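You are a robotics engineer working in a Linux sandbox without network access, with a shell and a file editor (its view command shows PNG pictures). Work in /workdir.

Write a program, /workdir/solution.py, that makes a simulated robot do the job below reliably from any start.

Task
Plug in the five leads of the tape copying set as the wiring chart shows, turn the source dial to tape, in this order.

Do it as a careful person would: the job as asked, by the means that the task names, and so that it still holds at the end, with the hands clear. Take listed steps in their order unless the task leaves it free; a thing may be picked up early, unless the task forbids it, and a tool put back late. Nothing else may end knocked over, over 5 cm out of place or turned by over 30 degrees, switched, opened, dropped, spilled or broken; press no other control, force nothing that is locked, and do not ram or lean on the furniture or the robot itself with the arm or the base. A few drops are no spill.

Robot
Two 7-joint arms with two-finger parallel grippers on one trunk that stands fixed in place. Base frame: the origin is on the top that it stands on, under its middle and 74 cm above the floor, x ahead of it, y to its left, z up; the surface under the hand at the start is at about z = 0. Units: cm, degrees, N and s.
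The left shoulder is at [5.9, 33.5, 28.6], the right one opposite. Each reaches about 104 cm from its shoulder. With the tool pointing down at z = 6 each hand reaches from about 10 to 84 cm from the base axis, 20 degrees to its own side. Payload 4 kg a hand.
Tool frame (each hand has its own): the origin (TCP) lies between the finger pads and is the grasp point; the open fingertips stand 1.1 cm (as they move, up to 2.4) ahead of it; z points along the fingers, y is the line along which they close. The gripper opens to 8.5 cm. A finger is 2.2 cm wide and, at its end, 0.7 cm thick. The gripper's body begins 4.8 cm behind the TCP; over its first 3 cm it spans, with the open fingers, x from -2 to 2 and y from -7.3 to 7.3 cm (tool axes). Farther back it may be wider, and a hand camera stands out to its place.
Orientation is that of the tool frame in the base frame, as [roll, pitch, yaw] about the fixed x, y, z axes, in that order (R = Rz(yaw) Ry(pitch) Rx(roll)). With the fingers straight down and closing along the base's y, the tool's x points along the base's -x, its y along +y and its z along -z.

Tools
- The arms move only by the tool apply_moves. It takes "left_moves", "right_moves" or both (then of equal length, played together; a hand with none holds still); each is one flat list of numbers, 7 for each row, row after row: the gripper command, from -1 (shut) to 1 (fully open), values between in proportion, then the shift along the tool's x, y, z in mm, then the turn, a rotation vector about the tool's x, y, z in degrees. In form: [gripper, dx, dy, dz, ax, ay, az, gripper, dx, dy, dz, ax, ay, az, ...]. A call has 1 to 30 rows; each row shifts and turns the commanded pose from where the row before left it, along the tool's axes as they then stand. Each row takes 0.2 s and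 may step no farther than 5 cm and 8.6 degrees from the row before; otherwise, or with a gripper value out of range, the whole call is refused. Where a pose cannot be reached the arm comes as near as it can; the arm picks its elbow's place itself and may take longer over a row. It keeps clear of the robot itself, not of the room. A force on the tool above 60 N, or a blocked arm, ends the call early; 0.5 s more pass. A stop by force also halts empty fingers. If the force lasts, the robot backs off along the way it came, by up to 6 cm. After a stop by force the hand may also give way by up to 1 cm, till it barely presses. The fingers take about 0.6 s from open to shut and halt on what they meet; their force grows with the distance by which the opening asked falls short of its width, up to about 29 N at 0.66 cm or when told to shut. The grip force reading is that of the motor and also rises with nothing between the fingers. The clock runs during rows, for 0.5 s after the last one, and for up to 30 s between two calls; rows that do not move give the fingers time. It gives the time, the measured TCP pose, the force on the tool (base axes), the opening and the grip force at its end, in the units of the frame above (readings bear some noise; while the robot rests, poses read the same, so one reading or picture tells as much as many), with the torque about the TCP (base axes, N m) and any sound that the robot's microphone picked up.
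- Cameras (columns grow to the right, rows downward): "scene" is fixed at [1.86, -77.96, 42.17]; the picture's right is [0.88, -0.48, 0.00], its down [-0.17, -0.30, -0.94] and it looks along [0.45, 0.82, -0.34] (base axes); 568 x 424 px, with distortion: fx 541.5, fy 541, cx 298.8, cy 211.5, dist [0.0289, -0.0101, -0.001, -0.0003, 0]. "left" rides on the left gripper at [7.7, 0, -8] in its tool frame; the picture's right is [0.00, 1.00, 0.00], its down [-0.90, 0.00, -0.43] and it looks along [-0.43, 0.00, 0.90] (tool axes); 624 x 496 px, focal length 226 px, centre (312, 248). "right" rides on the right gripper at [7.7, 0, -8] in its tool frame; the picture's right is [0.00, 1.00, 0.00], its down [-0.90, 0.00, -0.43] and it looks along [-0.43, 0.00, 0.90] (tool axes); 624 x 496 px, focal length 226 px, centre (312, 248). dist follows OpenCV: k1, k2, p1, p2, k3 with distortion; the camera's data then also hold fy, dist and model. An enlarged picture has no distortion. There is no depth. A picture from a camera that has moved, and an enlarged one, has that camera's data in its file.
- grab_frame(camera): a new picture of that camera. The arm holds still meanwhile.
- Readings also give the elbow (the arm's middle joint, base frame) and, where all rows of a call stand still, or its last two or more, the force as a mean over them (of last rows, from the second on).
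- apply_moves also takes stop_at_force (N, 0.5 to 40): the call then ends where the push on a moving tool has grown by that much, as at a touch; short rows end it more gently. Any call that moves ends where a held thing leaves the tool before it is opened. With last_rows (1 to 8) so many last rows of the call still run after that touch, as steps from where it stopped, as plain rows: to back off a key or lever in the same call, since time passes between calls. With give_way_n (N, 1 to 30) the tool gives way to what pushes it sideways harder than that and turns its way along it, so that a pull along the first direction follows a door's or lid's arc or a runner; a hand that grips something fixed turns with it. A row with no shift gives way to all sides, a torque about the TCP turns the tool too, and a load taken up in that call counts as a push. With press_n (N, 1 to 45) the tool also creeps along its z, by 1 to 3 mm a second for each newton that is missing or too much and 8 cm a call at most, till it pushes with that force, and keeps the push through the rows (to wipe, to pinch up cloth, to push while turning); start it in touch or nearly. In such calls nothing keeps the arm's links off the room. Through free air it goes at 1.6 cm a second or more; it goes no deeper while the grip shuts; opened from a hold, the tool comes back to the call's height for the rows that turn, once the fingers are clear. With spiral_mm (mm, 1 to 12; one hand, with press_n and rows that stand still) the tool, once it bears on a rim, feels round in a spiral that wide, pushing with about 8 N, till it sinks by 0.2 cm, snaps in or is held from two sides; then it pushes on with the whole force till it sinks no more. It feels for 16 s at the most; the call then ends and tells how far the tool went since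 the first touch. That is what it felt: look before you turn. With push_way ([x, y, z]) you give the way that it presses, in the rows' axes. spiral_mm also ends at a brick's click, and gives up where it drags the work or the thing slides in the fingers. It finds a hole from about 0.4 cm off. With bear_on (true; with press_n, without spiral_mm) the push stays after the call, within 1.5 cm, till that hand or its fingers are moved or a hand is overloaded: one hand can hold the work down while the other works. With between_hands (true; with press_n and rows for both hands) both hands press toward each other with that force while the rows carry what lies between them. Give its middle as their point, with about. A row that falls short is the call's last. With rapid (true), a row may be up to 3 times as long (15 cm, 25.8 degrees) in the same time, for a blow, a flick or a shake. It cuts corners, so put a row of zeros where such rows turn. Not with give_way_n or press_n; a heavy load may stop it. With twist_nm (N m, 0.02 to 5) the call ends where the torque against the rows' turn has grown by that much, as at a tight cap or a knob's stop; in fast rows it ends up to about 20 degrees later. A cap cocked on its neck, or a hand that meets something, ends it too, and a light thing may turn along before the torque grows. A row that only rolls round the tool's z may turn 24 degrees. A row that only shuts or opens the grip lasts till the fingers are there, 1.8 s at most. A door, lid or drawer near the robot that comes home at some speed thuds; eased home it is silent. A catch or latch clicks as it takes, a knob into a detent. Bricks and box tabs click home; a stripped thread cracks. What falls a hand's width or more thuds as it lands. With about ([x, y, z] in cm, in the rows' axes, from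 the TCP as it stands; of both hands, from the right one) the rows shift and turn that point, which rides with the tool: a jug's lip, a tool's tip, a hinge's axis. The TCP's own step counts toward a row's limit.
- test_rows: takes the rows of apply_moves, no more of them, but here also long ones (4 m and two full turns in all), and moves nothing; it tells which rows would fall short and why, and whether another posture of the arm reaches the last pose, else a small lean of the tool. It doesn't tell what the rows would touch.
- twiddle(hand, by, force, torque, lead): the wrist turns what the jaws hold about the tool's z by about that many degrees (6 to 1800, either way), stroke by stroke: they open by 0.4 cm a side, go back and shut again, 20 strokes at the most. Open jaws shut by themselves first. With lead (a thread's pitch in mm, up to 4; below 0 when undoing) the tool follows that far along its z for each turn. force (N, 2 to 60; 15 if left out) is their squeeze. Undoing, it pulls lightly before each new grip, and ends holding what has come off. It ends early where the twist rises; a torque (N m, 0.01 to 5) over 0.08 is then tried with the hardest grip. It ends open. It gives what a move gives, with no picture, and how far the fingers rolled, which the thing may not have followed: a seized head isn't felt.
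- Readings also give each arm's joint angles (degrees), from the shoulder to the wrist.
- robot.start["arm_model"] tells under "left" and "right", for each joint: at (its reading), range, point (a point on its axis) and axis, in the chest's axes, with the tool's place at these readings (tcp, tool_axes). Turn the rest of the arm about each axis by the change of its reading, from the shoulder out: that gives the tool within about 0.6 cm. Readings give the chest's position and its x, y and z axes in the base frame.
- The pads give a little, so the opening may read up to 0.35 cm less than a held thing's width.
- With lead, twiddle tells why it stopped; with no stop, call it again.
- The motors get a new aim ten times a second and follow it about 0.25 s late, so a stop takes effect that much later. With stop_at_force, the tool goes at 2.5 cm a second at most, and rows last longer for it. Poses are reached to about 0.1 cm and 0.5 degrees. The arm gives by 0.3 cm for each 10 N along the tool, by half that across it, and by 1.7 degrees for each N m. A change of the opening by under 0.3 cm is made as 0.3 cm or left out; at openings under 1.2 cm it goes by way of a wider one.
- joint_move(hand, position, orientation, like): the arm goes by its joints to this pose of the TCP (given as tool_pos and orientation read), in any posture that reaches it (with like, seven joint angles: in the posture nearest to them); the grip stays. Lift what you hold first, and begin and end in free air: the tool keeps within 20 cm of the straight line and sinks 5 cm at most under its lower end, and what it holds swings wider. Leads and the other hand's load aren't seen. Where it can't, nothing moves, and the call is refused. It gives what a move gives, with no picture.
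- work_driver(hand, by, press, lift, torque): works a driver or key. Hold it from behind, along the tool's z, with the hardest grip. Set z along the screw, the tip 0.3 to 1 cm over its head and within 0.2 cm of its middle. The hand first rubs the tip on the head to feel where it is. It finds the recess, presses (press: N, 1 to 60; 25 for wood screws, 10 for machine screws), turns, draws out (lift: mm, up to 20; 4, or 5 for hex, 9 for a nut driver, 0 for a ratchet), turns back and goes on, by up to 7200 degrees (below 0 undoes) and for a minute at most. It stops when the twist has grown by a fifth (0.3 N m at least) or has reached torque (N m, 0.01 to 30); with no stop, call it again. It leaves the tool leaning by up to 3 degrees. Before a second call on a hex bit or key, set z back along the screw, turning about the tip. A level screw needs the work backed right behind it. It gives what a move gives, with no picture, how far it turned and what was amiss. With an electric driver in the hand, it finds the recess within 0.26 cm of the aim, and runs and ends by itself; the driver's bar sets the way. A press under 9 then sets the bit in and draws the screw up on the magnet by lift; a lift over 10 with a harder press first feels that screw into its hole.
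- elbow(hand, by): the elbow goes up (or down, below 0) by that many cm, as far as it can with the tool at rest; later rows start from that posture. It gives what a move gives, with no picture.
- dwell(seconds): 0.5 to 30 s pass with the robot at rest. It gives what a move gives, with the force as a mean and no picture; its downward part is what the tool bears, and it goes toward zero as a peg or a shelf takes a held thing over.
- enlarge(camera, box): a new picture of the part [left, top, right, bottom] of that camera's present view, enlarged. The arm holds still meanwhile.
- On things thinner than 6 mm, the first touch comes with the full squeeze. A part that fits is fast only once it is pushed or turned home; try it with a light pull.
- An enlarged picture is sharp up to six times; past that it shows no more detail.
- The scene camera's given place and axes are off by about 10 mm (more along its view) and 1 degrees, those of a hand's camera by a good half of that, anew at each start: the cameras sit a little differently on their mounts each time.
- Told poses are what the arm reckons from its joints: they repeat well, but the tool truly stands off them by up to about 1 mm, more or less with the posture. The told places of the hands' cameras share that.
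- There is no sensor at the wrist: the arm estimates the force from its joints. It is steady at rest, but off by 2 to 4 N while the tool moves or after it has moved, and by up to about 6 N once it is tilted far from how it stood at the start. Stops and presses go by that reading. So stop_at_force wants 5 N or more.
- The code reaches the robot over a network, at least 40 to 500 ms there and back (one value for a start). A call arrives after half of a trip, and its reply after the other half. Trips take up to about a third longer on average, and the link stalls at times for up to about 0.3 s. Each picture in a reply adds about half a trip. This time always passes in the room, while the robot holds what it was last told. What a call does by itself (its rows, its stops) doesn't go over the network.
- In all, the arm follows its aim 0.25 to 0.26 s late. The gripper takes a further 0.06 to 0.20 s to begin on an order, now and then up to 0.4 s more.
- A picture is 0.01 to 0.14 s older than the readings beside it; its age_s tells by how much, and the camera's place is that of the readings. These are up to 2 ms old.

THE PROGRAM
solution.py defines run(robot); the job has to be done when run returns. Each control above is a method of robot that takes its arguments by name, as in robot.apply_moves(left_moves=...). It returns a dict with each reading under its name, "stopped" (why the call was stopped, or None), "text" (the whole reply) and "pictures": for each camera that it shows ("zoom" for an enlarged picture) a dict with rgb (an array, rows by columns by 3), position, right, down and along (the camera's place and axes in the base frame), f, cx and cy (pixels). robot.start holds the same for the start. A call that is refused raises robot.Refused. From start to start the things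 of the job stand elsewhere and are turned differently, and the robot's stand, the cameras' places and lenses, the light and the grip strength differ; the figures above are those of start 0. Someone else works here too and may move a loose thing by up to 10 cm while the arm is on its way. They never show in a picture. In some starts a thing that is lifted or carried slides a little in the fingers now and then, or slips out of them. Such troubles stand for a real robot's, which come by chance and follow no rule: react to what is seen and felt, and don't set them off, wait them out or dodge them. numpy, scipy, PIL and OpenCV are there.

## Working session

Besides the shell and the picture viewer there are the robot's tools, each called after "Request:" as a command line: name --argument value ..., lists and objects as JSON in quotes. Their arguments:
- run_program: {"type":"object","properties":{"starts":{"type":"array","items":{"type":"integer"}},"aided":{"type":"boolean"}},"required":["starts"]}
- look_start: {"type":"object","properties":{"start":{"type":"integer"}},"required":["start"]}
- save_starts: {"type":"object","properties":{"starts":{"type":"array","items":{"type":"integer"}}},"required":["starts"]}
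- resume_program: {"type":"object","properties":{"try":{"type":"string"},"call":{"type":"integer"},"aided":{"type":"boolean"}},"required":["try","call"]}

Start 0 reads:
time: 0.0
left_tool_pos: [42.9, 16.6, 34.68]
left_orientation: [-179.9, 0.0, -180.0]
left_contact_force: [0.0, 0.0, 0.0]
left_moment: [0.0, 0.0, 0.0]
left_finger_gap: 8.52
left_grasp_force: 0.0
left_joint angles: [-9.4, 17.8, -45.9, 83.6, 12.7, 83.9, 143.5]
left_elbow: [18.09, 35.69, 68.81]
right_tool_pos: [40.63, -21.71, 35.82]
right_orientation: [179.8, 0.1, -179.9]
right_contact_force: [0.0, 0.0, 0.0]
right_moment: [0.0, 0.0, 0.0]
right_finger_gap: 8.52
right_grasp_force: 0.1
right_joint angles: [-38.4, 27.1, -86.6, 88.0, 27.0, 90.1, 132.4]
right_elbow: [19.9, -45.4, 66.29]
chest position: [0.0, 0.01, 28.59]
chest axes: [[1.0, 0.0, 0.0], [0.0, 1.0, 0.0], [0.0, 0.0, 1.0]]
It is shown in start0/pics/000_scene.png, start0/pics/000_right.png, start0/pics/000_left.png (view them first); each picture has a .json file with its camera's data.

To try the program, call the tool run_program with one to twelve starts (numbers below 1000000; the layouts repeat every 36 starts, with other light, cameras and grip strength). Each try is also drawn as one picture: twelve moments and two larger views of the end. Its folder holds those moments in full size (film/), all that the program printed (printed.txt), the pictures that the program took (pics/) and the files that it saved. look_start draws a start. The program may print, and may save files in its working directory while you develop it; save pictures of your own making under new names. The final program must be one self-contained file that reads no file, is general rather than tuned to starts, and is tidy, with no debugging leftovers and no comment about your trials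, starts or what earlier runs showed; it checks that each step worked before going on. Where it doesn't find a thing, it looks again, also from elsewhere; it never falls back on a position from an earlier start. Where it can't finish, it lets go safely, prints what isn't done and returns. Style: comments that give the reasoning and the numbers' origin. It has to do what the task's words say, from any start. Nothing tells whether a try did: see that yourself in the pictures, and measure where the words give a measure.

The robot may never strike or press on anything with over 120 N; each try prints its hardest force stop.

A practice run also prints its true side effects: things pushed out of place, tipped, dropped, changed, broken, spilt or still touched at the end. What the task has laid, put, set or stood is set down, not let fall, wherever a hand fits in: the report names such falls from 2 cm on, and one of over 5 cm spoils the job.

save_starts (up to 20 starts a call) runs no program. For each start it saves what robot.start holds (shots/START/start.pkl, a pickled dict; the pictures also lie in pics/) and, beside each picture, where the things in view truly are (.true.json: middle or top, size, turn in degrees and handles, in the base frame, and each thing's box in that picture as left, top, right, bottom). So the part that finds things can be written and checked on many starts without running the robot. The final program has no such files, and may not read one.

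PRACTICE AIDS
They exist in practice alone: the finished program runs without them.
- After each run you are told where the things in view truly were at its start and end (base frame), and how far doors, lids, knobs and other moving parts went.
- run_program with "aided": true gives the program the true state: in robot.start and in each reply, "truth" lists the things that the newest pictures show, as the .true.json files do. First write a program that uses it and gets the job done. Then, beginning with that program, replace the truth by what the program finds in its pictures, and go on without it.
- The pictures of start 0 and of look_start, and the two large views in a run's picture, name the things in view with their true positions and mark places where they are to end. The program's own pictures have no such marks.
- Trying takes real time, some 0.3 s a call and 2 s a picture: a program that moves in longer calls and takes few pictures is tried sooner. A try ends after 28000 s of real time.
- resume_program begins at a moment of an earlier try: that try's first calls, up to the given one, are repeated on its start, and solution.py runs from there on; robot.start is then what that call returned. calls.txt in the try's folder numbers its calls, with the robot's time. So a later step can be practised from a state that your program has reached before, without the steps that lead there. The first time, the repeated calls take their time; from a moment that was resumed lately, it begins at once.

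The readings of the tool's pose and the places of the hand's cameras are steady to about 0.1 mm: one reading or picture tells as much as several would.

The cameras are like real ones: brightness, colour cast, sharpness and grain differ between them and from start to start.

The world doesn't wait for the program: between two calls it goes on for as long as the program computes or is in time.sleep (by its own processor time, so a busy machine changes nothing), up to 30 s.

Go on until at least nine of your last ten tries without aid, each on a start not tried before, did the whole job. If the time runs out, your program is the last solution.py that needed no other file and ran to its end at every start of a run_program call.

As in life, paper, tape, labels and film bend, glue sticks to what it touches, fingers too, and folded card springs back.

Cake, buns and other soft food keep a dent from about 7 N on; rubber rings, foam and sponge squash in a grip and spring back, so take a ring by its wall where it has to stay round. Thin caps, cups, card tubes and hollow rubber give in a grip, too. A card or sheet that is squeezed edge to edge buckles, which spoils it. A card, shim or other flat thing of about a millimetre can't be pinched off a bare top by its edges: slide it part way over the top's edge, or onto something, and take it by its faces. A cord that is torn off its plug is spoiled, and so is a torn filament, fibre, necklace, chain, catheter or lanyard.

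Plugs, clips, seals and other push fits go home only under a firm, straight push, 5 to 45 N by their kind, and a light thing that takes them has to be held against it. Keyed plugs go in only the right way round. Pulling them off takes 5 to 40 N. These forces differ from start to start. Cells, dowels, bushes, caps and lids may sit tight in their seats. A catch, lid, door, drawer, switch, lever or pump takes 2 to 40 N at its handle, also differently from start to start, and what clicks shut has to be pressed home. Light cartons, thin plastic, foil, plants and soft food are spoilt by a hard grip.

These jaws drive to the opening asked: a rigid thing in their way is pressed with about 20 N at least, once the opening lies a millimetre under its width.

```bash
cd /workdir; ls -laR . | head -50; cat start0/pics/*.json; nproc; free -g; python3 -V; pip list 2>/dev/null | head -50
```

```text
.:
total 16
drwxr-xr-x  4 agent agent 4096 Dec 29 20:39 .
drwxr-xr-x 22 root  root  4096 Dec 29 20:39 ..
drwxr-xr-x  2 agent agent 4096 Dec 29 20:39 pics
drwxr-xr-x  3 agent agent 4096 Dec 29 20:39 start0

./pics:
total 8
drwxr-xr-x 2 agent agent 4096 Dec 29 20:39 .
drwxr-xr-x 4 agent agent 4096 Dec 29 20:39 ..

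./start0:
total 12
drwxr-xr-x 3 agent agent 4096 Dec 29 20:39 .
drwxr-xr-x 4 agent agent 4096 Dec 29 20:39 ..
drwxr-xr-x 2 agent agent 4096 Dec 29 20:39 pics

./start0/pics:
total 1216
drwxr-xr-x 2 agent agent   4096 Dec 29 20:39 .
drwxr-xr-x 3 agent agent   4096 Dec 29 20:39 ..
-rw-r--r-- 1 agent agent    192 Jan  1  1970 000_left.json
-rw-r--r-- 1 agent agent 439567 Jan  1  1970 000_left.png
-rw-r--r-- 1 agent agent    193 Jan  1  1970 000_right.json
-rw-r--r-- 1 agent agent 410038 Jan  1  1970 000_right.png
-rw-r--r-- 1 agent agent    274 Jan  1  1970 000_scene.json
-rw-r--r-- 1 agent agent 364573 Jan  1  1970 000_scene.png
{"position": [35.13, 16.61, 42.78], "right": [-0.0008, 1.0, -0.0006], "down": [0.9031, 0.001, 0.4294], "along": [0.4294, -0.0003, -0.9031], "f": 226.3, "cx": 312.0, "cy": 248.0, "age_s": 0.04}{"position": [32.92, -21.69, 43.85], "right": [-0.0016, 1.0, 0.0031], "down": [0.9028, 0.0001, 0.4301], "along": [0.4301, 0.0035, -0.9028], "f": 226.3, "cx": 312.0, "cy": 248.0, "age_s": 0.027}{"position": [1.86, -77.96, 42.17], "right": [0.8754, -0.4834, 0.0], "down": [-0.1659, -0.3003, -0.9393], "along": [0.4541, 0.8222, -0.3431], "f": 541.5, "cx": 298.8, "cy": 211.5, "fy": 541.0, "dist": [0.0289, -0.0101, -0.001, -0.0003, 0], "model": "radial", "age_s": 0.032}2
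               total        used        free      shared  buff/cache   available
Mem:               3           0           3           0           0           3
Swap:              0           0           0
Python 3.13.15
```

View /workdir/start0/pics/000_scene.png

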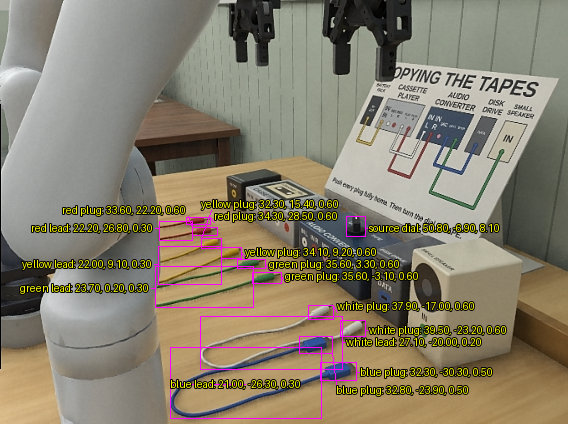

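View /workdir/start0/pics/000_right.png

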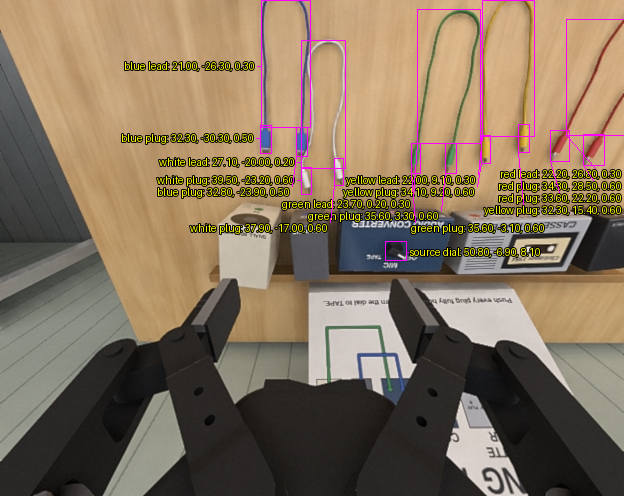

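View /workdir/start0/pics/000_left.png

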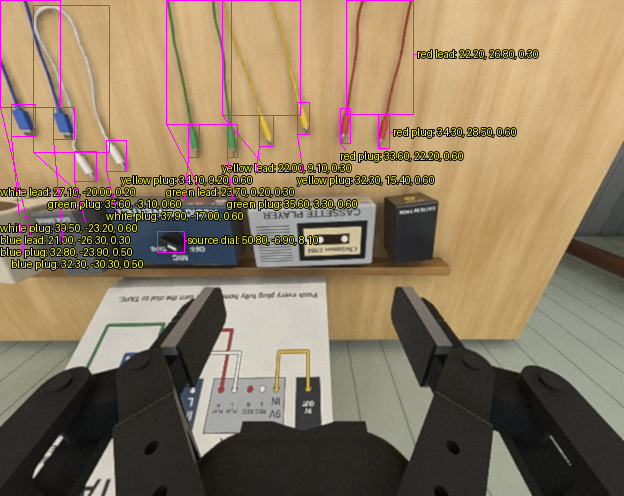

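Request:
save_starts --starts '[0,1,2,3,4,5,6,7,8,9,10,11,12,13,14,15,16,17,18,19]'

```text
shots/0: start.pkl, pics/000_scene.true.json, pics/000_right.true.json, pics/000_left.true.json
shots/1: start.pkl, pics/000_scene.true.json, pics/000_right.true.json, pics/000_left.true.json
shots/2: start.pkl, pics/000_scene.true.json, pics/000_right.true.json, pics/000_left.true.json
shots/3: start.pkl, pics/000_scene.true.json, pics/000_right.true.json, pics/000_left.true.json
shots/4: start.pkl, pics/000_scene.true.json, pics/000_right.true.json, pics/000_left.true.json
shots/5: start.pkl, pics/000_scene.true.json, pics/000_right.true.json, pics/000_left.true.json
shots/6: start.pkl, pics/000_scene.true.json, pics/000_right.true.json, pics/000_left.true.json
shots/7: start.pkl, pics/000_scene.true.json, pics/000_right.true.json, pics/000_left.true.json
shots/8: start.pkl, pics/000_scene.true.json, pics/000_right.true.json, pics/000_left.true.json
shots/9: start.pkl, pics/000_scene.true.json, pics/000_right.true.json, pics/000_left.true.json
shots/10: start.pkl, pics/000_scene.true.json, pics/000_right.true.json, pics/000_left.true.json
shots/11: start.pkl, pics/000_scene.true.json, pics/000_right.true.json, pics/000_left.true.json
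shots/12: start.pkl, pics/000_scene.true.json, pics/000_right.true.json, pics/000_left.true.json
shots/13: start.pkl, pics/000_scene.true.json, pics/000_right.true.json, pics/000_left.true.json
shots/14: start.pkl, pics/000_scene.true.json, pics/000_right.true.json, pics/000_left.true.json
shots/15: start.pkl, pics/000_scene.true.json, pics/000_right.true.json, pics/000_left.true.json
shots/16: start.pkl, pics/000_scene.true.json, pics/000_right.true.json, pics/000_left.true.json
shots/17: start.pkl, pics/000_scene.true.json, pics/000_right.true.json, pics/000_left.true.json
shots/18: start.pkl, pics/000_scene.true.json, pics/000_right.true.json, pics/000_left.true.json
shots/19: start.pkl, pics/000_scene.true.json, pics/000_right.true.json, pics/000_left.true.json
```

```bash
cd /workdir; ls -R shots | head -40; python3 -c "
import numpy, scipy, cv2, PIL; print(numpy.__version__, scipy.__version__, cv2.__version__, PIL.__version__)"; python3 -c "import matplotlib" ; python3 -c "import torch"; python3 -c "import sklearn"
```

```text
shots:
0
1
10
11
12
13
14
15
16
17
18
19
2
3
4
5
6
7
8
9

shots/0:
pics
start.pkl

shots/0/pics:
000_left.json
000_left.png
000_left.true.json
000_right.json
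000_right.png
000_right.true.json
000_scene.json
000_scene.png
000_scene.true.json

shots/1:
pics
start.pkl
2.3.5 1.16.1 4.12.0 12.3.0Traceback (most recent call last):
  File "<string>", line 1, in <module>
    import matplotlib
ModuleNotFoundError: No module named 'matplotlib'
Traceback (most recent call last):
  File "<string>", line 1, in <module>
    import torch
ModuleNotFoundError: No module named 'torch'
Traceback (most recent call last):
  File "<string>", line 1, in <module>
    import sklearn
ModuleNotFoundError: No module named 'sklearn'
```

Request:
save_starts --starts '[20,21,22,23,24,25,26,27,28,29,30,31,32,33,34,35]'

```text
shots/20: start.pkl, pics/000_scene.true.json, pics/000_right.true.json, pics/000_left.true.json
shots/21: start.pkl, pics/000_scene.true.json, pics/000_right.true.json, pics/000_left.true.json
shots/22: start.pkl, pics/000_scene.true.json, pics/000_right.true.json, pics/000_left.true.json
shots/23: start.pkl, pics/000_scene.true.json, pics/000_right.true.json, pics/000_left.true.json
shots/24: start.pkl, pics/000_scene.true.json, pics/000_right.true.json, pics/000_left.true.json
shots/25: start.pkl, pics/000_scene.true.json, pics/000_right.true.json, pics/000_left.true.json
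shots/26: start.pkl, pics/000_scene.true.json, pics/000_right.true.json, pics/000_left.true.json
shots/27: start.pkl, pics/000_scene.true.json, pics/000_right.true.json, pics/000_left.true.json
shots/28: start.pkl, pics/000_scene.true.json, pics/000_right.true.json, pics/000_left.true.json
shots/29: start.pkl, pics/000_scene.true.json, pics/000_right.true.json, pics/000_left.true.json
shots/30: start.pkl, pics/000_scene.true.json, pics/000_right.true.json, pics/000_left.true.json
shots/31: start.pkl, pics/000_scene.true.json, pics/000_right.true.json, pics/000_left.true.json
shots/32: start.pkl, pics/000_scene.true.json, pics/000_right.true.json, pics/000_left.true.json
shots/33: start.pkl, pics/000_scene.true.json, pics/000_right.true.json, pics/000_left.true.json
shots/34: start.pkl, pics/000_scene.true.json, pics/000_right.true.json, pics/000_left.true.json
shots/35: start.pkl, pics/000_scene.true.json, pics/000_right.true.json, pics/000_left.true.json
```

```bash
cd /workdir; cat shots/0/pics/000_scene.true.json; echo; python3 -c "
import pickle, numpy as np
d=pickle.load(open('shots/0/start.pkl','rb'))
for k,v in d.items():
    if k=='pictures':
        for c,p in v.items(): print(c,{a:(b if a!='rgb' else b.shape) for a,b in p.items()})
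    else: print(k,repr(v))
"
```

```text
{"time_s": 0.0, "things": [{"name": "red lead", "centre": [22.2, 26.8, 0.3], "corners": [[31.2, 22.4, 0.6], [32.0, 28.8, 0.6], [15.0, 29.7, 0.2], [14.5, 25.7, 0.2]], "top_z": 0.6, "box": [159, 221, 192, 240]}, {"name": "red plug", "centre": [34.3, 28.5, 0.6], "size": [1.2, 1.2, 5.1], "yaw": -97.0, "tilt": 90, "foot_top_z": [0.0, 1.2], "box": [186, 217, 210, 224]}, {"name": "red plug", "centre": [33.6, 22.2, 0.6], "size": [1.2, 1.2, 5.1], "yaw": -97.0, "tilt": 90, "foot_top_z": [0.0, 1.2], "box": [192, 227, 217, 235]}, {"name": "yellow lead", "centre": [22.0, 9.1, 0.3], "corners": [[15.1, 5.4, 0.2], [32.1, 8.6, 0.6], [30.3, 14.8, 0.6], [14.3, 9.0, 0.2]], "top_z": 0.6, "box": [158, 246, 221, 284]}, {"name": "yellow plug", "centre": [32.3, 15.4, 0.6], "size": [1.2, 1.2, 4.6], "yaw": -74.0, "tilt": 90, "foot_top_z": [0.0, 1.2], "box": [201, 238, 221, 248]}, {"name": "yellow plug", "centre": [34.1, 9.2, 0.6], "size": [1.2, 1.2, 4.6], "yaw": -74.0, "tilt": 90, "foot_top_z": [0.0, 1.2], "box": [221, 247, 241, 258]}, {"name": "green lead", "centre": [23.7, 0.2, 0.3], "corners": [[16.1, -2.0, 0.2], [33.2, -3.1, 0.6], [33.2, 3.3, 0.6], [16.4, 2.7, 0.2]], "top_z": 0.6, "box": [155, 266, 253, 307]}, {"name": "green plug", "centre": [35.6, 3.3, 0.6], "size": [1.2, 1.2, 5.1], "yaw": -90.0, "tilt": 90, "foot_top_z": [0.0, 1.2], "box": [237, 259, 265, 268]}, {"name": "green plug", "centre": [35.6, -3.1, 0.6], "size": [1.2, 1.2, 5.1], "yaw": -90.0, "tilt": 90, "foot_top_z": [0.0, 1.2], "box": [252, 272, 281, 283]}, {"name": "white lead", "centre": [27.1, -20.0, 0.2], "corners": [[37.3, -23.8, 0.6], [35.6, -17.6, 0.6], [19.5, -17.5, 0.2], [19.6, -21.6, 0.2]], "top_z": 0.6, "box": [200, 316, 342, 369]}, {"name": "white plug", "centre": [37.9, -17.0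, 0.6], "size": [1.2, 1.2, 5.1], "yaw": -75.0, "tilt": 90, "foot_top_z": [0.0, 1.2], "box": [308, 305, 333, 319]}, {"name": "white plug", "centre": [39.5, -23.2, 0.6], "size": [1.2, 1.2, 5.1], "yaw": -75.0, "tilt": 90, "foot_top_z": [0.0, 1.2], "box": [340, 320, 365, 336]}, {"name": "blue lead", "centre": [21.0, -26.3, 0.3], "corners": [[30.2, -30.2, 0.5], [30.7, -23.8, 0.5], [14.5, -23.4, 0.2], [13.6, -28.3, 0.2]], "top_z": 0.5, "box": [170, 347, 321, 418]}, {"name": "blue plug", "centre": [32.8, -23.9, 0.5], "size": [1.7, 1.0, 4.6], "yaw": -94.0, "tilt": 90, "foot_top_z": [0.0, 1.0], "box": [299, 336, 332, 353]}, {"name": "blue plug", "centre": [32.3, -30.3, 0.5], "size": [1.7, 1.0, 4.6], "yaw": -94.0, "tilt": 90, "foot_top_z": [0.0, 1.0], "box": [320, 362, 356, 380]}, {"name": "source dial", "centre": [50.8, -6.9, 8.1], "handles": [[50.8, -6.9, 8.6]], "moves": "turns", "axis": [0.0, 0.0, -1.0], "pivot": [50.8, -6.9, 7.0], "now": 0.0, "shut_open": [0.0, 120.0], "box": [346, 216, 365, 236]}]}
stopped None
text 'time: 0.0\nleft_tool_pos: [42.9, 16.6, 34.68]\nleft_orientation: [-179.9, 0.0, -180.0]\nleft_contact_force: [0.0, 0.0, 0.0]\nleft_moment: [0.0, 0.0, 0.0]\nleft_finger_gap: 8.52\nleft_grasp_force: 0.0\nleft_joint angles: [-9.4, 17.8, -45.9, 83.6, 12.7, 83.9, 143.5]\nleft_elbow: [18.09, 35.69, 68.81]\nright_tool_pos: [40.63, -21.71, 35.82]\nright_orientation: [179.8, 0.1, -179.9]\nright_contact_force: [0.0, 0.0, 0.0]\nright_moment: [0.0, 0.0, 0.0]\nright_finger_gap: 8.52\nright_grasp_force: 0.1\nright_joint angles: [-38.4, 27.1, -86.6, 88.0, 27.0, 90.1, 132.4]\nright_elbow: [19.9, -45.4, 66.29]\nchest position: [0.0, 0.01, 28.59]\nchest axes: [[1.0, 0.0, 0.0], [0.0, 1.0, 0.0], [0.0, 0.0, 1.0]]'
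time 0.0
left_tool_pos [42.9, 16.6, 34.68]
left_orientation [-179.9, 0.0, -180.0]
left_contact_force [0.0, 0.0, 0.0]
left_moment [0.0, 0.0, 0.0]
left_finger_gap 8.52
left_grasp_force 0.0
left_joint angles [-9.4, 17.8, -45.9, 83.6, 12.7, 83.9, 143.5]
left_elbow [18.09, 35.69, 68.81]
right_tool_pos [40.63, -21.71, 35.82]
right_orientation [179.8, 0.1, -179.9]
right_contact_force [0.0, 0.0, 0.0]
right_moment [0.0, 0.0, 0.0]
right_finger_gap 8.52
right_grasp_force 0.1
right_joint angles [-38.4, 27.1, -86.6, 88.0, 27.0, 90.1, 132.4]
right_elbow [19.9, -45.4, 66.29]
chest position [0.0, 0.01, 28.59]
chest axes [[1.0, 0.0, 0.0], [0.0, 1.0, 0.0], [0.0, 0.0, 1.0]]
scene {'position': array([  1.86, -77.96,  42.17]), 'right': array([ 0.8754, -0.4834,  0.    ]), 'down': array([-0.1659, -0.3003, -0.9393]), 'along': array([ 0.4541,  0.8222, -0.3431]), 'f': 541.5, 'cx': 298.8, 'cy': 211.5, 'fy': 541.0, 'dist': array([ 0.0289, -0.0101, -0.001 , -0.0003,  0.    ]), 'model': 'radial', 'age_s': 0.032, 'rgb': (424, 568, 3)}
right {'position': array([ 32.92, -21.69,  43.85]), 'right': array([-0.0016,  1.    ,  0.0031]), 'down': array([9.028e-01, 1.000e-04, 4.301e-01]), 'along': array([ 0.4301,  0.0035, -0.9028]), 'f': 226.3, 'cx': 312.0, 'cy': 248.0, 'age_s': 0.027, 'rgb': (496, 624, 3)}
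left {'position': array([35.13, 16.61, 42.78]), 'right': array([-8.e-04,  1.e+00, -6.e-04]), 'down': array([0.9031, 0.001 , 0.4294]), 'along': array([ 4.294e-01, -3.000e-04, -9.031e-01]), 'f': 226.3, 'cx': 312.0, 'cy': 248.0, 'age_s': 0.04, 'rgb': (496, 624, 3)}
arm_model {'left': {'at': [-9.37, 17.76, -45.87, 83.61, 12.7, 83.9, 143.52], 'range': [[-175.0, 175.0], [-126.0, 126.0], [-175.0, 175.0], [2.0, 145.0], [-175.0, 175.0], [-117.0, 117.0], [-175.0, 175.0]], 'point': [[6.0, 33.0, -12.83], [5.91, 33.53, 0.0], [12.14, 35.2, 20.04], [18.11, 35.74, 40.21], [34.43, 22.91, 38.17], [42.89, 16.64, 37.05], [42.89, 16.61, 20.31]], 'axis': [[0.0, 0.0, -1.0], [-0.1628, 0.9867, 0.0], [0.3009, 0.0497, 0.9524], [0.5611, 0.7983, -0.2189], [0.7998, -0.591, -0.105], [0.5942, 0.8043, -0.0003], [0.0008, -0.0009, -1.0]], 'slides': [False, False, False, False, False, False, False], 'tcp': [42.9, 16.6, 6.1], 'tool_axes': [[-1.0, -0.0004, -0.0008], [-0.0004, 1.0, -0.0009], [0.0008, -0.0009, -1.0]]}, 'right': {'at': [-38.39, 27.1, -86.63, 87.99, 26.99, 90.1, 132.38], 'range': [[-175.0, 175.0], [-126.0, 126.0], [-175.0, 175.0], [2.0, 145.0], [-175.0, 175.0], [-117.0, 117.0], [-175.0, 175.0]], 'point': [[6.0, -33.0, -12.83], [5.67, -33.42, 0.0], [12.78, -39.87, 18.73], [19.87, -45.44, 37.75], [33.48, -29.65, 38.13], [40.6, -21.8, 38.18], [40.6, -21.74, 21.43]], 'axis': [[0.0, 0.0, 1.0], [0.621, 0.7838, 0.0], [-0.3571, 0.2829, -0.8902], [-0.66, 0.5979, 0.4548], [-0.673, -0.7396, -0.0044], [-0.7396, 0.673, 0.001], [-0.0011, -0.0027, 1.0]], 'slides': [False, False, False, False, False, False, False], 'tcp': [40.62, -21.7, 7.23], 'tool_axes': [[-1.0, -0.0014, -0.0011], [-0.0014, 1.0, 0.0027], [0.0011, 0.0027, -1.0]]}}
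```

```bash
cd /workdir; mkdir -p v; cat > mont.py <<'E'
import sys, cv2, numpy as np
def mont(ims, cols, labels=None):
    h=max(i.shape[0] for i in ims); w=max(i.shape[1] for i in ims)
    rows=(len(ims)+cols-1)//cols
    M=np.zeros((rows*h,cols*w,3),np.uint8)
    for k,i in enumerate(ims):
        i=i.copy()
        if i.ndim==2: i=cv2.cvtColor(i,cv2.COLOR_GRAY2BGR)
        if labels: cv2.putText(i,str(labels[k]),(4,16),0,0.55,(0,0,255),2)
        M[k//cols*h:k//cols*h+i.shape[0],k%cols*w:k%cols*w+i.shape[1]]=i
    return M
if __name__=='__main__':
    out,cols,sc=sys.argv[1],int(sys.argv[2]),float(sys.argv[3])
    fs=sys.argv[4:]
    ims=[cv2.resize(cv2.imread(f),None,fx=sc,fy=sc,interpolation=cv2.INTER_AREA if sc<1 else cv2.INTER_CUBIC) for f in fs]
    cv2.imwrite(out,mont(ims,cols,[f.split('/')[-1][:-4] if 'shots' not in f else f.split('/')[1] for f in fs]))
E
python3 mont.py v/a.png 3 1 $(for i in 1 2 3 4 5 6 7 8 9; do echo shots/$i/pics/000_scene.png; done)
python3 mont.py v/b.png 3 1 $(for i in 1 2 3 ; do echo shots/$i/pics/000_right.png; done) $(for i in 1 2 3 ; do echo shots/$i/pics/000_left.png; done)
```

```text
(no output)
```

View /workdir/v/a.png

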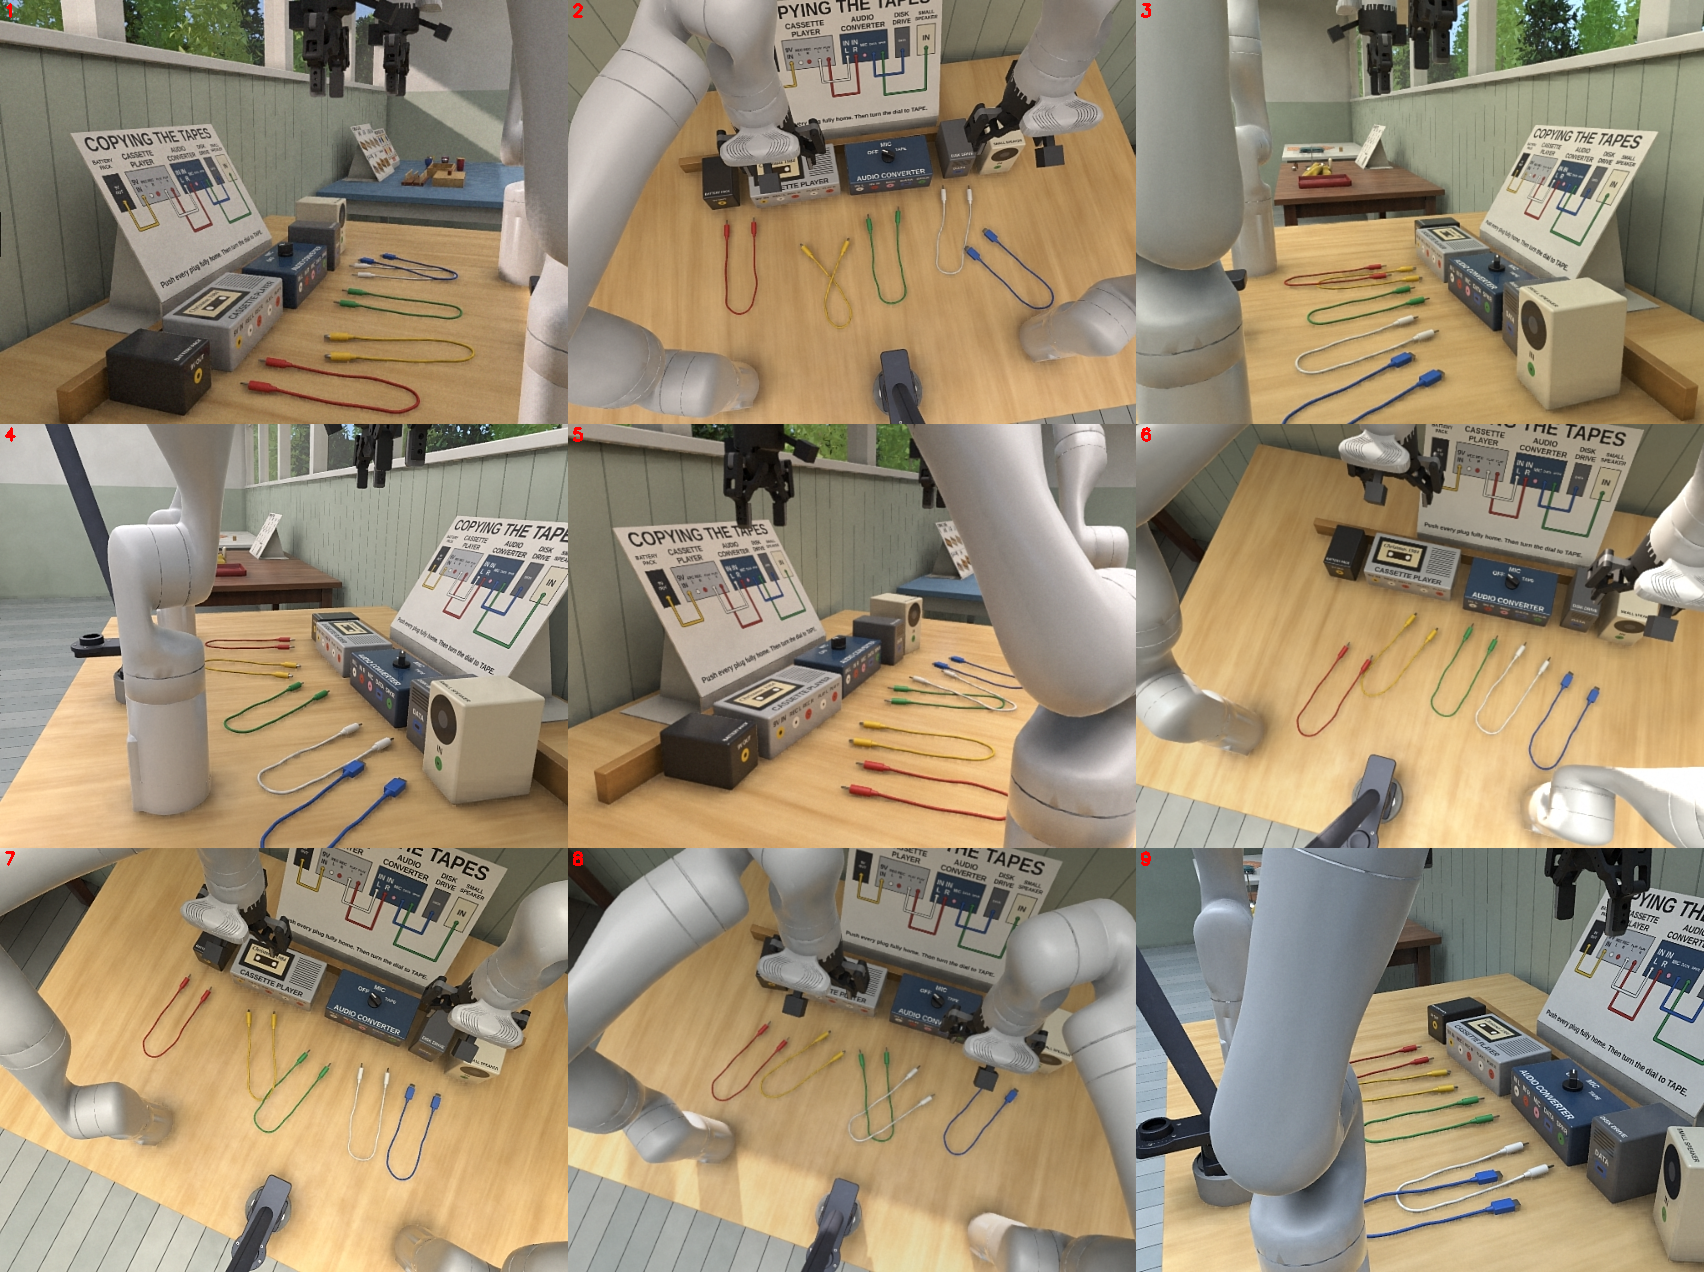

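View /workdir/v/b.png

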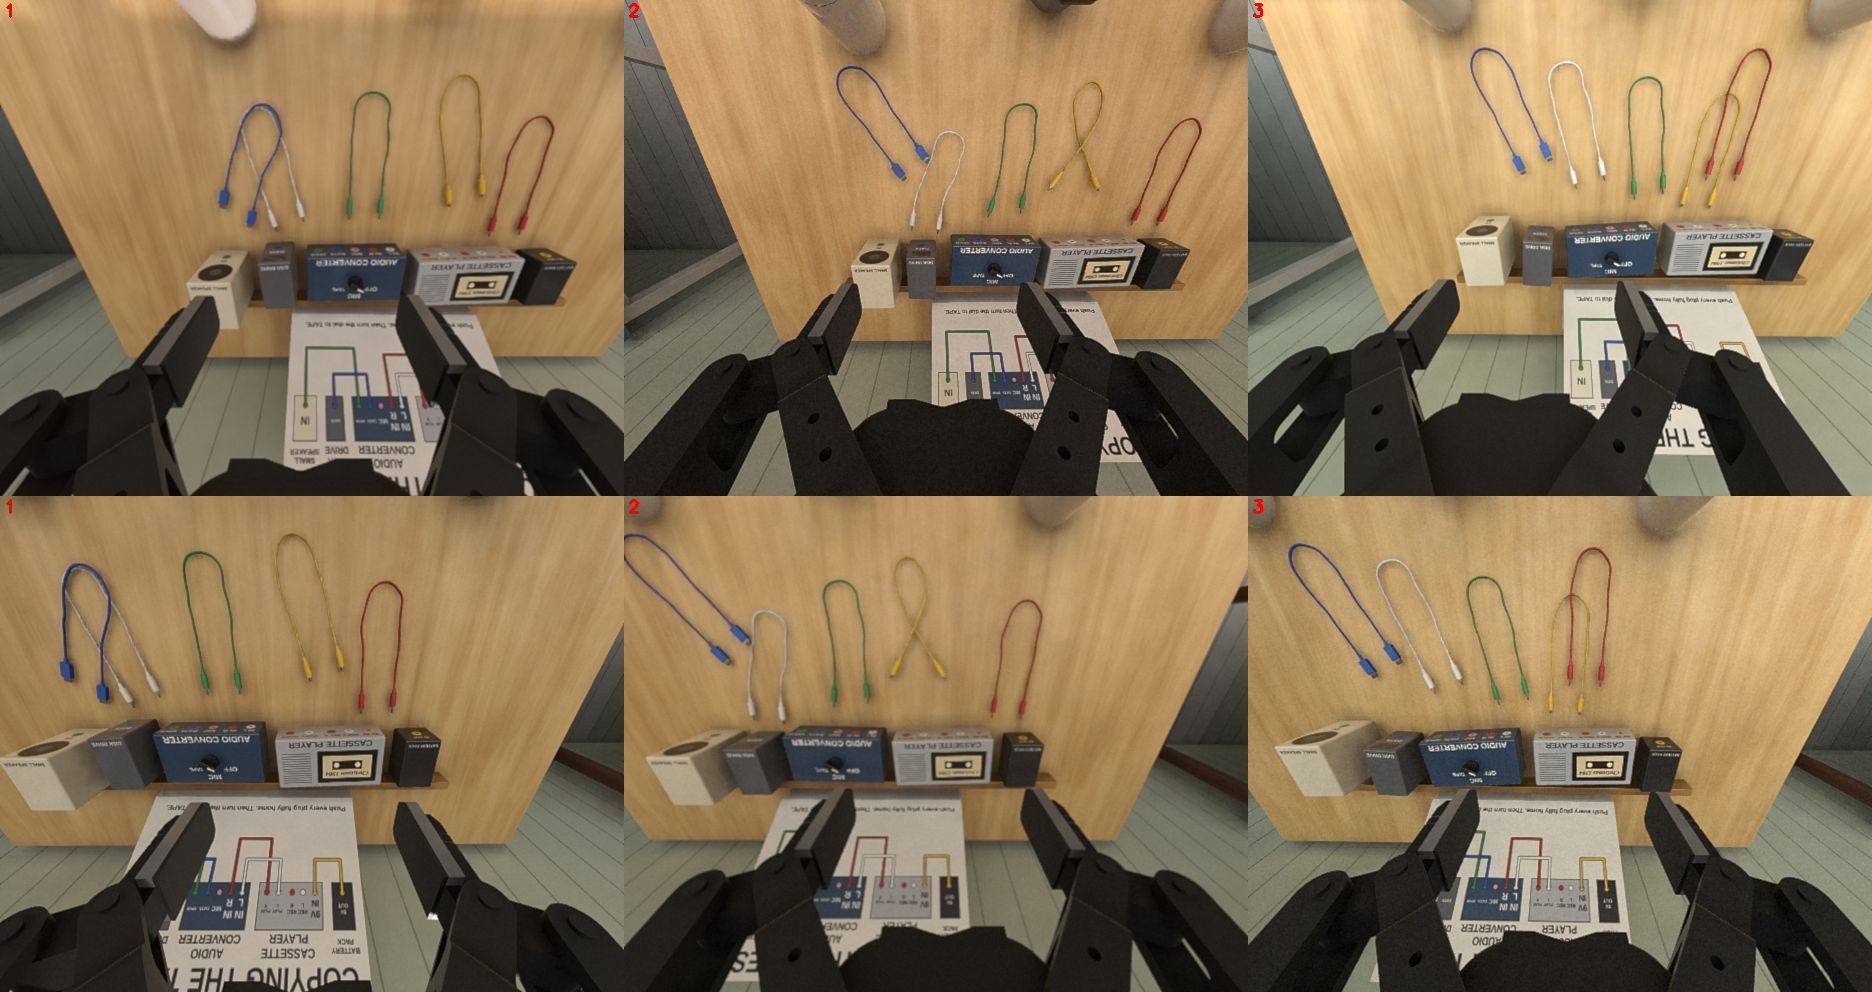

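```bash
cd /workdir; cat > t1.py <<'E'
import pickle, cv2, numpy as np, json
from mont import mont
def proj(p,P):
    d=P-p['position']
    z=d@p['along']
    return np.stack([p['cx']+p['f']*(d@p['right'])/z,p['cy']+p['f']*(d@p['down'])/z],-1)
for g in range(3):
    ims=[]
    for s in range(g*12,g*12+12):
        d=pickle.load(open(f'shots/{s}/start.pkl','rb'))
        S=7
        X,Y=np.meshgrid(np.arange(70,5,-1/S),np.arange(45,-45,-1/S),indexing='ij')
        P=np.stack([X,Y,0*X+0.5],-1)
        outs=[]
        for c in ('left','right'):
            p=d['pictures'][c]
            uv=proj(p,P).astype(np.float32)
            outs.append(cv2.remap(p['rgb'][...,::-1],uv[...,0],uv[...,1],cv2.INTER_CUBIC))
        o=np.where((Y>0)[...,None],outs[0],outs[1])
        ims.append(o)
    cv2.imwrite(f'v/lay{g}.png',mont(ims,3,list(range(g*12,g*12+12))))
for s in range(36):
    d=pickle.load(open(f'shots/{s}/start.pkl','rb'))
    out=[]
    for c in ('left','right'):
        from scipy.spatial.transform import Rotation as R
        Rt=R.from_euler('xyz',d[c+'_orientation'],degrees=True).as_matrix()
        p=d['pictures'][c]
        out.append((np.round(Rt.T@(p['position']-d[c+'_tool_pos']),1),np.round(Rt.T@p['along'],2),p['f'],p['rgb'].shape[:2], p.get('dist')))
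    t=json.load(open(f'shots/{s}/pics/000_left.true.json'))
    dial=[x for x in t['things'] if 'dial' in x['name']]
    print(s,d['left_tool_pos'],d['right_tool_pos'],d['chest position'],out[0],out[1][:3],[(x['pivot'],x['now'],x['shut_open']) for x in dial])
E
python3 t1.py
```

```text
0 [42.9, 16.6, 34.68] [40.63, -21.71, 35.82] [0.0, 0.01, 28.59] (array([ 7.8, -0. , -8.1]), array([-0.43,  0.  ,  0.9 ]), 226.3, (496, 624), None) (array([ 7.7,  0.1, -8. ]), array([-0.43, -0.  ,  0.9 ]), 226.3) [([50.8, -6.9, 7.0], 0.0, [0.0, 120.0])]
1 [36.78, 7.85, 38.82] [31.76, -20.19, 39.45] [-0.0, -0.01, 28.58] (array([ 7.7,  0.1, -8.1]), array([-0.43,  0.  ,  0.9 ]), 226.3, (496, 624), None) (array([ 7.7, -0. , -8. ]), array([-0.43,  0.  ,  0.9 ]), 226.3) [([51.3, -11.2, 7.0], 0.0, [0.0, 120.0])]
2 [34.58, 14.75, 41.08] [31.95, -19.86, 43.65] [-0.01, -0.01, 28.58] (array([ 7.8,  0. , -8.1]), array([-0.43,  0.  ,  0.9 ]), 226.3, (496, 624), None) (array([ 7.7,  0. , -8.1]), array([-0.43,  0.  ,  0.9 ]), 226.3) [([51.6, -6.4, 7.0], 0.0, [0.0, 120.0])]
3 [33.55, 17.08, 40.66] [34.75, -14.51, 43.27] [0.0, -0.01, 28.59] (array([ 7.7,  0.1, -8.1]), array([-0.43, -0.  ,  0.9 ]), 226.3, (496, 624), None) (array([ 7.6,  0. , -8. ]), array([-0.43, -0.  ,  0.9 ]), 226.3) [([51.2, -1.6, 7.0], 0.0, [0.0, 120.0])]
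4 [45.64, 5.84, 39.33] [35.17, -29.57, 40.77] [-0.0, -0.01, 28.57] (array([ 7.6, -0. , -8.1]), array([-0.43,  0.  ,  0.9 ]), 226.3, (496, 624), None) (array([ 7.7, -0. , -8.1]), array([-0.43, -0.  ,  0.9 ]), 226.3) [([46.2, -12.8, 7.0], 0.0, [0.0, 120.0])]
5 [54.14, 4.81, 34.12] [36.28, -28.25, 37.01] [0.0, -0.01, 28.58] (array([ 7.7, -0.1, -8.2]), array([-0.43, -0.  ,  0.9 ]), 226.3, (496, 624), None) (array([ 7.7,  0. , -8. ]), array([-0.43, -0.  ,  0.9 ]), 226.3) [([52.8, -18.1, 7.0], 0.0, [0.0, 120.0])]
6 [45.74, 4.71, 39.78] [32.63, -32.39, 43.77] [-0.01, -0.0, 28.57] (array([ 7.7, -0.1, -8. ]), array([-0.43,  0.  ,  0.9 ]), 226.3, (496, 624), None) (array([ 7.7, -0. , -8. ]), array([-0.43, -0.  ,  0.9 ]), 226.3) [([51.7, -17.2, 7.0], 0.0, [0.0, 120.0])]
7 [41.24, 20.4, 38.82] [43.06, -16.13, 36.94] [0.0, -0.01, 28.57] (array([ 7.7, -0. , -8. ]), array([-0.43, -0.  ,  0.9 ]), 226.3, (496, 624), None) (array([ 7.7,  0. , -8.1]), array([-0.43, -0.  ,  0.9 ]), 226.3) [([52.6, -2.9, 7.0], 0.0, [0.0, 120.0])]
8 [35.61, 12.13, 41.47] [34.69, -14.57, 38.44] [-0.01, 0.0, 28.56] (array([ 7.6, -0. , -8.1]), array([-0.43, -0.  ,  0.9 ]), 226.3, (496, 624), None) (array([ 7.7, -0.1, -8.1]), array([-0.43, -0.  ,  0.9 ]), 226.3) [([52.9, -7.0, 7.0], 0.0, [0.0, 120.0])]
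9 [34.39, 15.19, 40.17] [41.38, -20.07, 36.82] [0.01, 0.02, 28.56] (array([ 7.7,  0.1, -8.1]), array([-0.43, -0.  ,  0.9 ]), 226.3, (496, 624), None) (array([ 7.6,  0. , -8.1]), array([-0.43,  0.  ,  0.9 ]), 226.3) [([51.0, -7.0, 7.0], 0.0, [0.0, 120.0])]
10 [35.78, 11.54, 35.69] [31.96, -19.78, 44.43] [0.0, -0.01, 28.58] (array([ 7.8,  0. , -8.1]), array([-0.43, -0.  ,  0.9 ]), 226.3, (496, 624), None) (array([ 7.7,  0. , -8.1]), array([-0.43, -0.  ,  0.9 ]), 226.3) [([52.2, -6.5, 7.0], 0.0, [0.0, 120.0])]
11 [41.14, 20.53, 35.98] [35.52, -12.3, 38.22] [0.02, 0.0, 28.57] (array([ 7.8, -0.1, -8.1]), array([-0.43,  0.  ,  0.9 ]), 226.3, (496, 624), None) (array([ 7.7,  0. , -8. ]), array([-0.43,  0.  ,  0.9 ]), 226.3) [([52.6, -1.8, 7.0], 0.0, [0.0, 120.0])]
12 [36.06, 10.68, 41.71] [39.78, -23.03, 34.03] [0.01, 0.0, 28.6] (array([ 7.7, -0.1, -8.1]), array([-0.43,  0.  ,  0.9 ]), 226.3, (496, 624), None) (array([ 7.7,  0. , -8. ]), array([-0.43,  0.  ,  0.9 ]), 226.3) [([52.9, -7.0, 7.0], 0.0, [0.0, 120.0])]
13 [37.63, -0.75, 44.62] [48.07, -46.28, 35.87] [0.01, 0.0, 28.59] (array([ 7.6, -0. , -8.1]), array([-0.43,  0.  ,  0.9 ]), 226.3, (496, 624), None) (array([ 7.7, -0. , -8. ]), array([-0.43,  0.  ,  0.9 ]), 226.3) [([47.9, -17.0, 7.0], 0.0, [0.0, 120.0])]
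14 [34.55, 14.78, 42.02] [42.47, -17.62, 36.1] [-0.0, 0.01, 28.59] (array([ 7.6,  0. , -8.1]), array([-0.43, -0.  ,  0.9 ]), 226.3, (496, 624), None) (array([ 7.7, -0.1, -8. ]), array([-0.43, -0.  ,  0.9 ]), 226.3) [([52.9, -7.0, 7.0], 0.0, [0.0, 120.0])]
15 [36.44, 9.57, 36.87] [40.79, -21.28, 36.52] [0.01, -0.01, 28.59] (array([ 7.7,  0.1, -8.2]), array([-0.43, -0.  ,  0.9 ]), 226.3, (496, 624), None) (array([ 7.6,  0. , -8.1]), array([-0.43,  0.  ,  0.9 ]), 226.3) [([46.8, -7.5, 7.0], 0.0, [0.0, 120.0])]
16 [39.41, 23.68, 36.44] [35.47, -12.42, 43.19] [-0.01, -0.0, 28.57] (array([ 7.6,  0. , -8.2]), array([-0.43,  0.  ,  0.9 ]), 226.3, (496, 624), None) (array([ 7.7, -0.1, -8.1]), array([-0.43, -0.  ,  0.9 ]), 226.3) [([47.2, -2.8, 7.0], 0.0, [0.0, 120.0])]
17 [34.79, 14.47, 39.21] [43.95, -13.37, 33.61] [-0.0, 0.02, 28.57] (array([ 7.7,  0.1, -8.1]), array([-0.43,  0.  ,  0.9 ]), 226.3, (496, 624), None) (array([ 7.6,  0. , -8. ]), array([-0.43, -0.  ,  0.9 ]), 226.3) [([46.6, -2.1, 7.0], 0.0, [0.0, 120.0])]
18 [32.48, 18.98, 38.26] [35.89, -11.16, 41.15] [0.0, 0.01, 28.58] (array([ 7.5,  0. , -7.8]), array([-0.43, -0.  ,  0.9 ]), 226.3, (496, 624), None) (array([ 7.9, -0.1, -8. ]), array([-0.43, -0.  ,  0.9 ]), 226.3) [([52.9, -2.0, 7.0], 0.0, [0.0, 120.0])]
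19 [42.55, 17.47, 35.51] [40.36, -22.0, 36.02] [-0.01, -0.03, 28.57] (array([ 7.6,  0.1, -8.1]), array([-0.43, -0.  ,  0.9 ]), 226.3, (496, 624), None) (array([ 7.7, -0. , -8. ]), array([-0.43,  0.  ,  0.9 ]), 226.3) [([51.8, -8.0, 7.0], 0.0, [0.0, 120.0])]
20 [32.81, 18.37, 43.58] [35.11, -13.41, 38.73] [-0.01, -0.01, 28.58] (array([ 7.6,  0.1, -8.2]), array([-0.43,  0.  ,  0.9 ]), 226.3, (496, 624), None) (array([ 7.7, -0. , -8. ]), array([-0.43,  0.  ,  0.9 ]), 226.3) [([52.2, -1.8, 7.0], 0.0, [0.0, 120.0])]
21 [29.86, 22.91, 44.25] [36.81, -7.94, 35.9] [-0.01, -0.0, 28.58] (array([ 7.6,  0. , -8.1]), array([-0.43, -0.  ,  0.9 ]), 226.3, (496, 624), None) (array([ 7.7, -0. , -8.1]), array([-0.43, -0.  ,  0.9 ]), 226.3) [([50.9, 2.7, 7.0], 0.0, [0.0, 120.0])]
22 [41.93, 34.6, 36.06] [36.04, -10.66, 41.47] [-0.0, -0.0, 28.58] (array([ 7.8, -0. , -8.1]), array([-0.43,  0.  ,  0.9 ]), 226.3, (496, 624), None) (array([ 7.7,  0. , -8. ]), array([-0.43, -0.  ,  0.9 ]), 226.3) [([51.2, 3.0, 7.0], 0.0, [0.0, 120.0])]
23 [45.96, -2.36, 40.81] [27.55, -25.51, 44.3] [-0.0, -0.0, 28.58] (array([ 7.7,  0.1, -8.1]), array([-0.43, -0.  ,  0.9 ]), 226.3, (496, 624), None) (array([ 7.7, -0. , -8.1]), array([-0.43, -0.  ,  0.9 ]), 226.3) [([47.9, -17.0, 7.0], 0.0, [0.0, 120.0])]
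24 [41.96, 18.89, 33.8] [40.78, -21.22, 38.32] [0.02, -0.0, 28.59] (array([ 7.7,  0.1, -8.1]), array([-0.43, -0.  ,  0.9 ]), 226.3, (496, 624), None) (array([ 7.6, -0. , -8.1]), array([-0.43, -0.  ,  0.9 ]), 226.3) [([51.7, -6.6, 7.0], 0.0, [0.0, 120.0])]
25 [41.78, 19.22, 38.8] [46.74, -27.69, 35.82] [-0.0, -0.01, 28.58] (array([ 7.6, -0.1, -8.1]), array([-0.43, -0.  ,  0.9 ]), 226.3, (496, 624), None) (array([ 7.7, -0.1, -8. ]), array([-0.43, -0.  ,  0.9 ]), 226.3) [([51.1, -6.3, 7.0], 0.0, [0.0, 120.0])]
26 [40.81, 21.16, 36.18] [36.0, -10.93, 35.79] [0.01, 0.01, 28.59] (array([ 7.8, -0. , -8.1]), array([-0.43,  0.  ,  0.9 ]), 226.3, (496, 624), None) (array([ 7.7,  0. , -8.1]), array([-0.43,  0.  ,  0.9 ]), 226.3) [([51.0, -1.9, 7.0], 0.0, [0.0, 120.0])]
27 [36.94, 7.17, 35.47] [31.67, -20.34, 42.2] [0.01, -0.01, 28.6] (array([ 7.6,  0. , -8.1]), array([-0.43,  0.  ,  0.9 ]), 226.3, (496, 624), None) (array([ 7.7, -0.1, -8.1]), array([-0.43,  0.  ,  0.9 ]), 226.3) [([52.9, -12.0, 7.0], 0.0, [0.0, 120.0])]
28 [34.78, 14.29, 38.86] [40.09, -22.49, 38.63] [-0.01, -0.01, 28.59] (array([ 7.7,  0.1, -8.1]), array([-0.43, -0.  ,  0.9 ]), 226.3, (496, 624), None) (array([ 7.6, -0. , -8. ]), array([-0.43, -0.  ,  0.9 ]), 226.3) [([52.9, -7.0, 7.0], 0.0, [0.0, 120.0])]
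29 [36.42, 9.42, 39.71] [42.36, -17.9, 36.43] [-0.02, -0.01, 28.58] (array([ 7.7, -0.1, -8.1]), array([-0.43,  0.  ,  0.9 ]), 226.3, (496, 624), None) (array([ 7.7,  0.1, -8. ]), array([-0.43,  0.  ,  0.9 ]), 226.3) [([52.3, -8.4, 7.0], 0.0, [0.0, 120.0])]
30 [36.59, 8.48, 35.27] [30.25, -22.37, 40.89] [-0.01, 0.03, 28.58] (array([ 7.6, -0. , -8.2]), array([-0.43, -0.  ,  0.9 ]), 226.3, (496, 624), None) (array([ 7.7, -0.1, -8.1]), array([-0.43,  0.  ,  0.9 ]), 226.3) [([52.1, -12.4, 7.0], 0.0, [0.0, 120.0])]
31 [34.82, 14.23, 37.8] [40.66, -21.53, 38.03] [0.0, -0.01, 28.58] (array([ 7.8, -0. , -8.2]), array([-0.43, -0.  ,  0.9 ]), 226.3, (496, 624), None) (array([ 7.7,  0. , -8.1]), array([-0.43, -0.  ,  0.9 ]), 226.3) [([52.9, -7.0, 7.0], 0.0, [0.0, 120.0])]
32 [53.89, 6.66, 34.17] [32.06, -19.68, 39.47] [0.0, -0.01, 28.59] (array([ 7.8, -0. , -8.2]), array([-0.43, -0.  ,  0.9 ]), 226.3, (496, 624), None) (array([ 7.7,  0.1, -8.1]), array([-0.43, -0.  ,  0.9 ]), 226.3) [([47.2, -11.4, 7.0], 0.0, [0.0, 120.0])]
33 [36.54, 9.02, 36.34] [34.86, -29.95, 37.66] [0.02, 0.0, 28.58] (array([ 7.7, -0.1, -8.2]), array([-0.43, -0.  ,  0.9 ]), 226.3, (496, 624), None) (array([ 7.8, -0. , -8. ]), array([-0.43, -0.  ,  0.9 ]), 226.3) [([50.6, -12.5, 7.0], 0.0, [0.0, 120.0])]
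34 [34.36, 15.25, 43.26] [33.93, -16.28, 41.2] [0.01, -0.01, 28.58] (array([ 7.7,  0.1, -8.1]), array([-0.43, -0.  ,  0.9 ]), 226.3, (496, 624), None) (array([ 7.6, -0. , -8. ]), array([-0.43, -0.  ,  0.9 ]), 226.3) [([51.8, -6.7, 7.0], 0.0, [0.0, 120.0])]
35 [44.08, 13.16, 34.46] [32.57, -18.83, 41.87] [0.01, -0.0, 28.6] (array([ 7.7,  0.1, -8.1]), array([-0.43, -0.  ,  0.9 ]), 226.3, (496, 624), None) (array([ 7.6,  0. , -8. ]), array([-0.43, -0.  ,  0.9 ]), 226.3) [([50.9, -7.0, 7.0], 0.0, [0.0, 120.0])]
```

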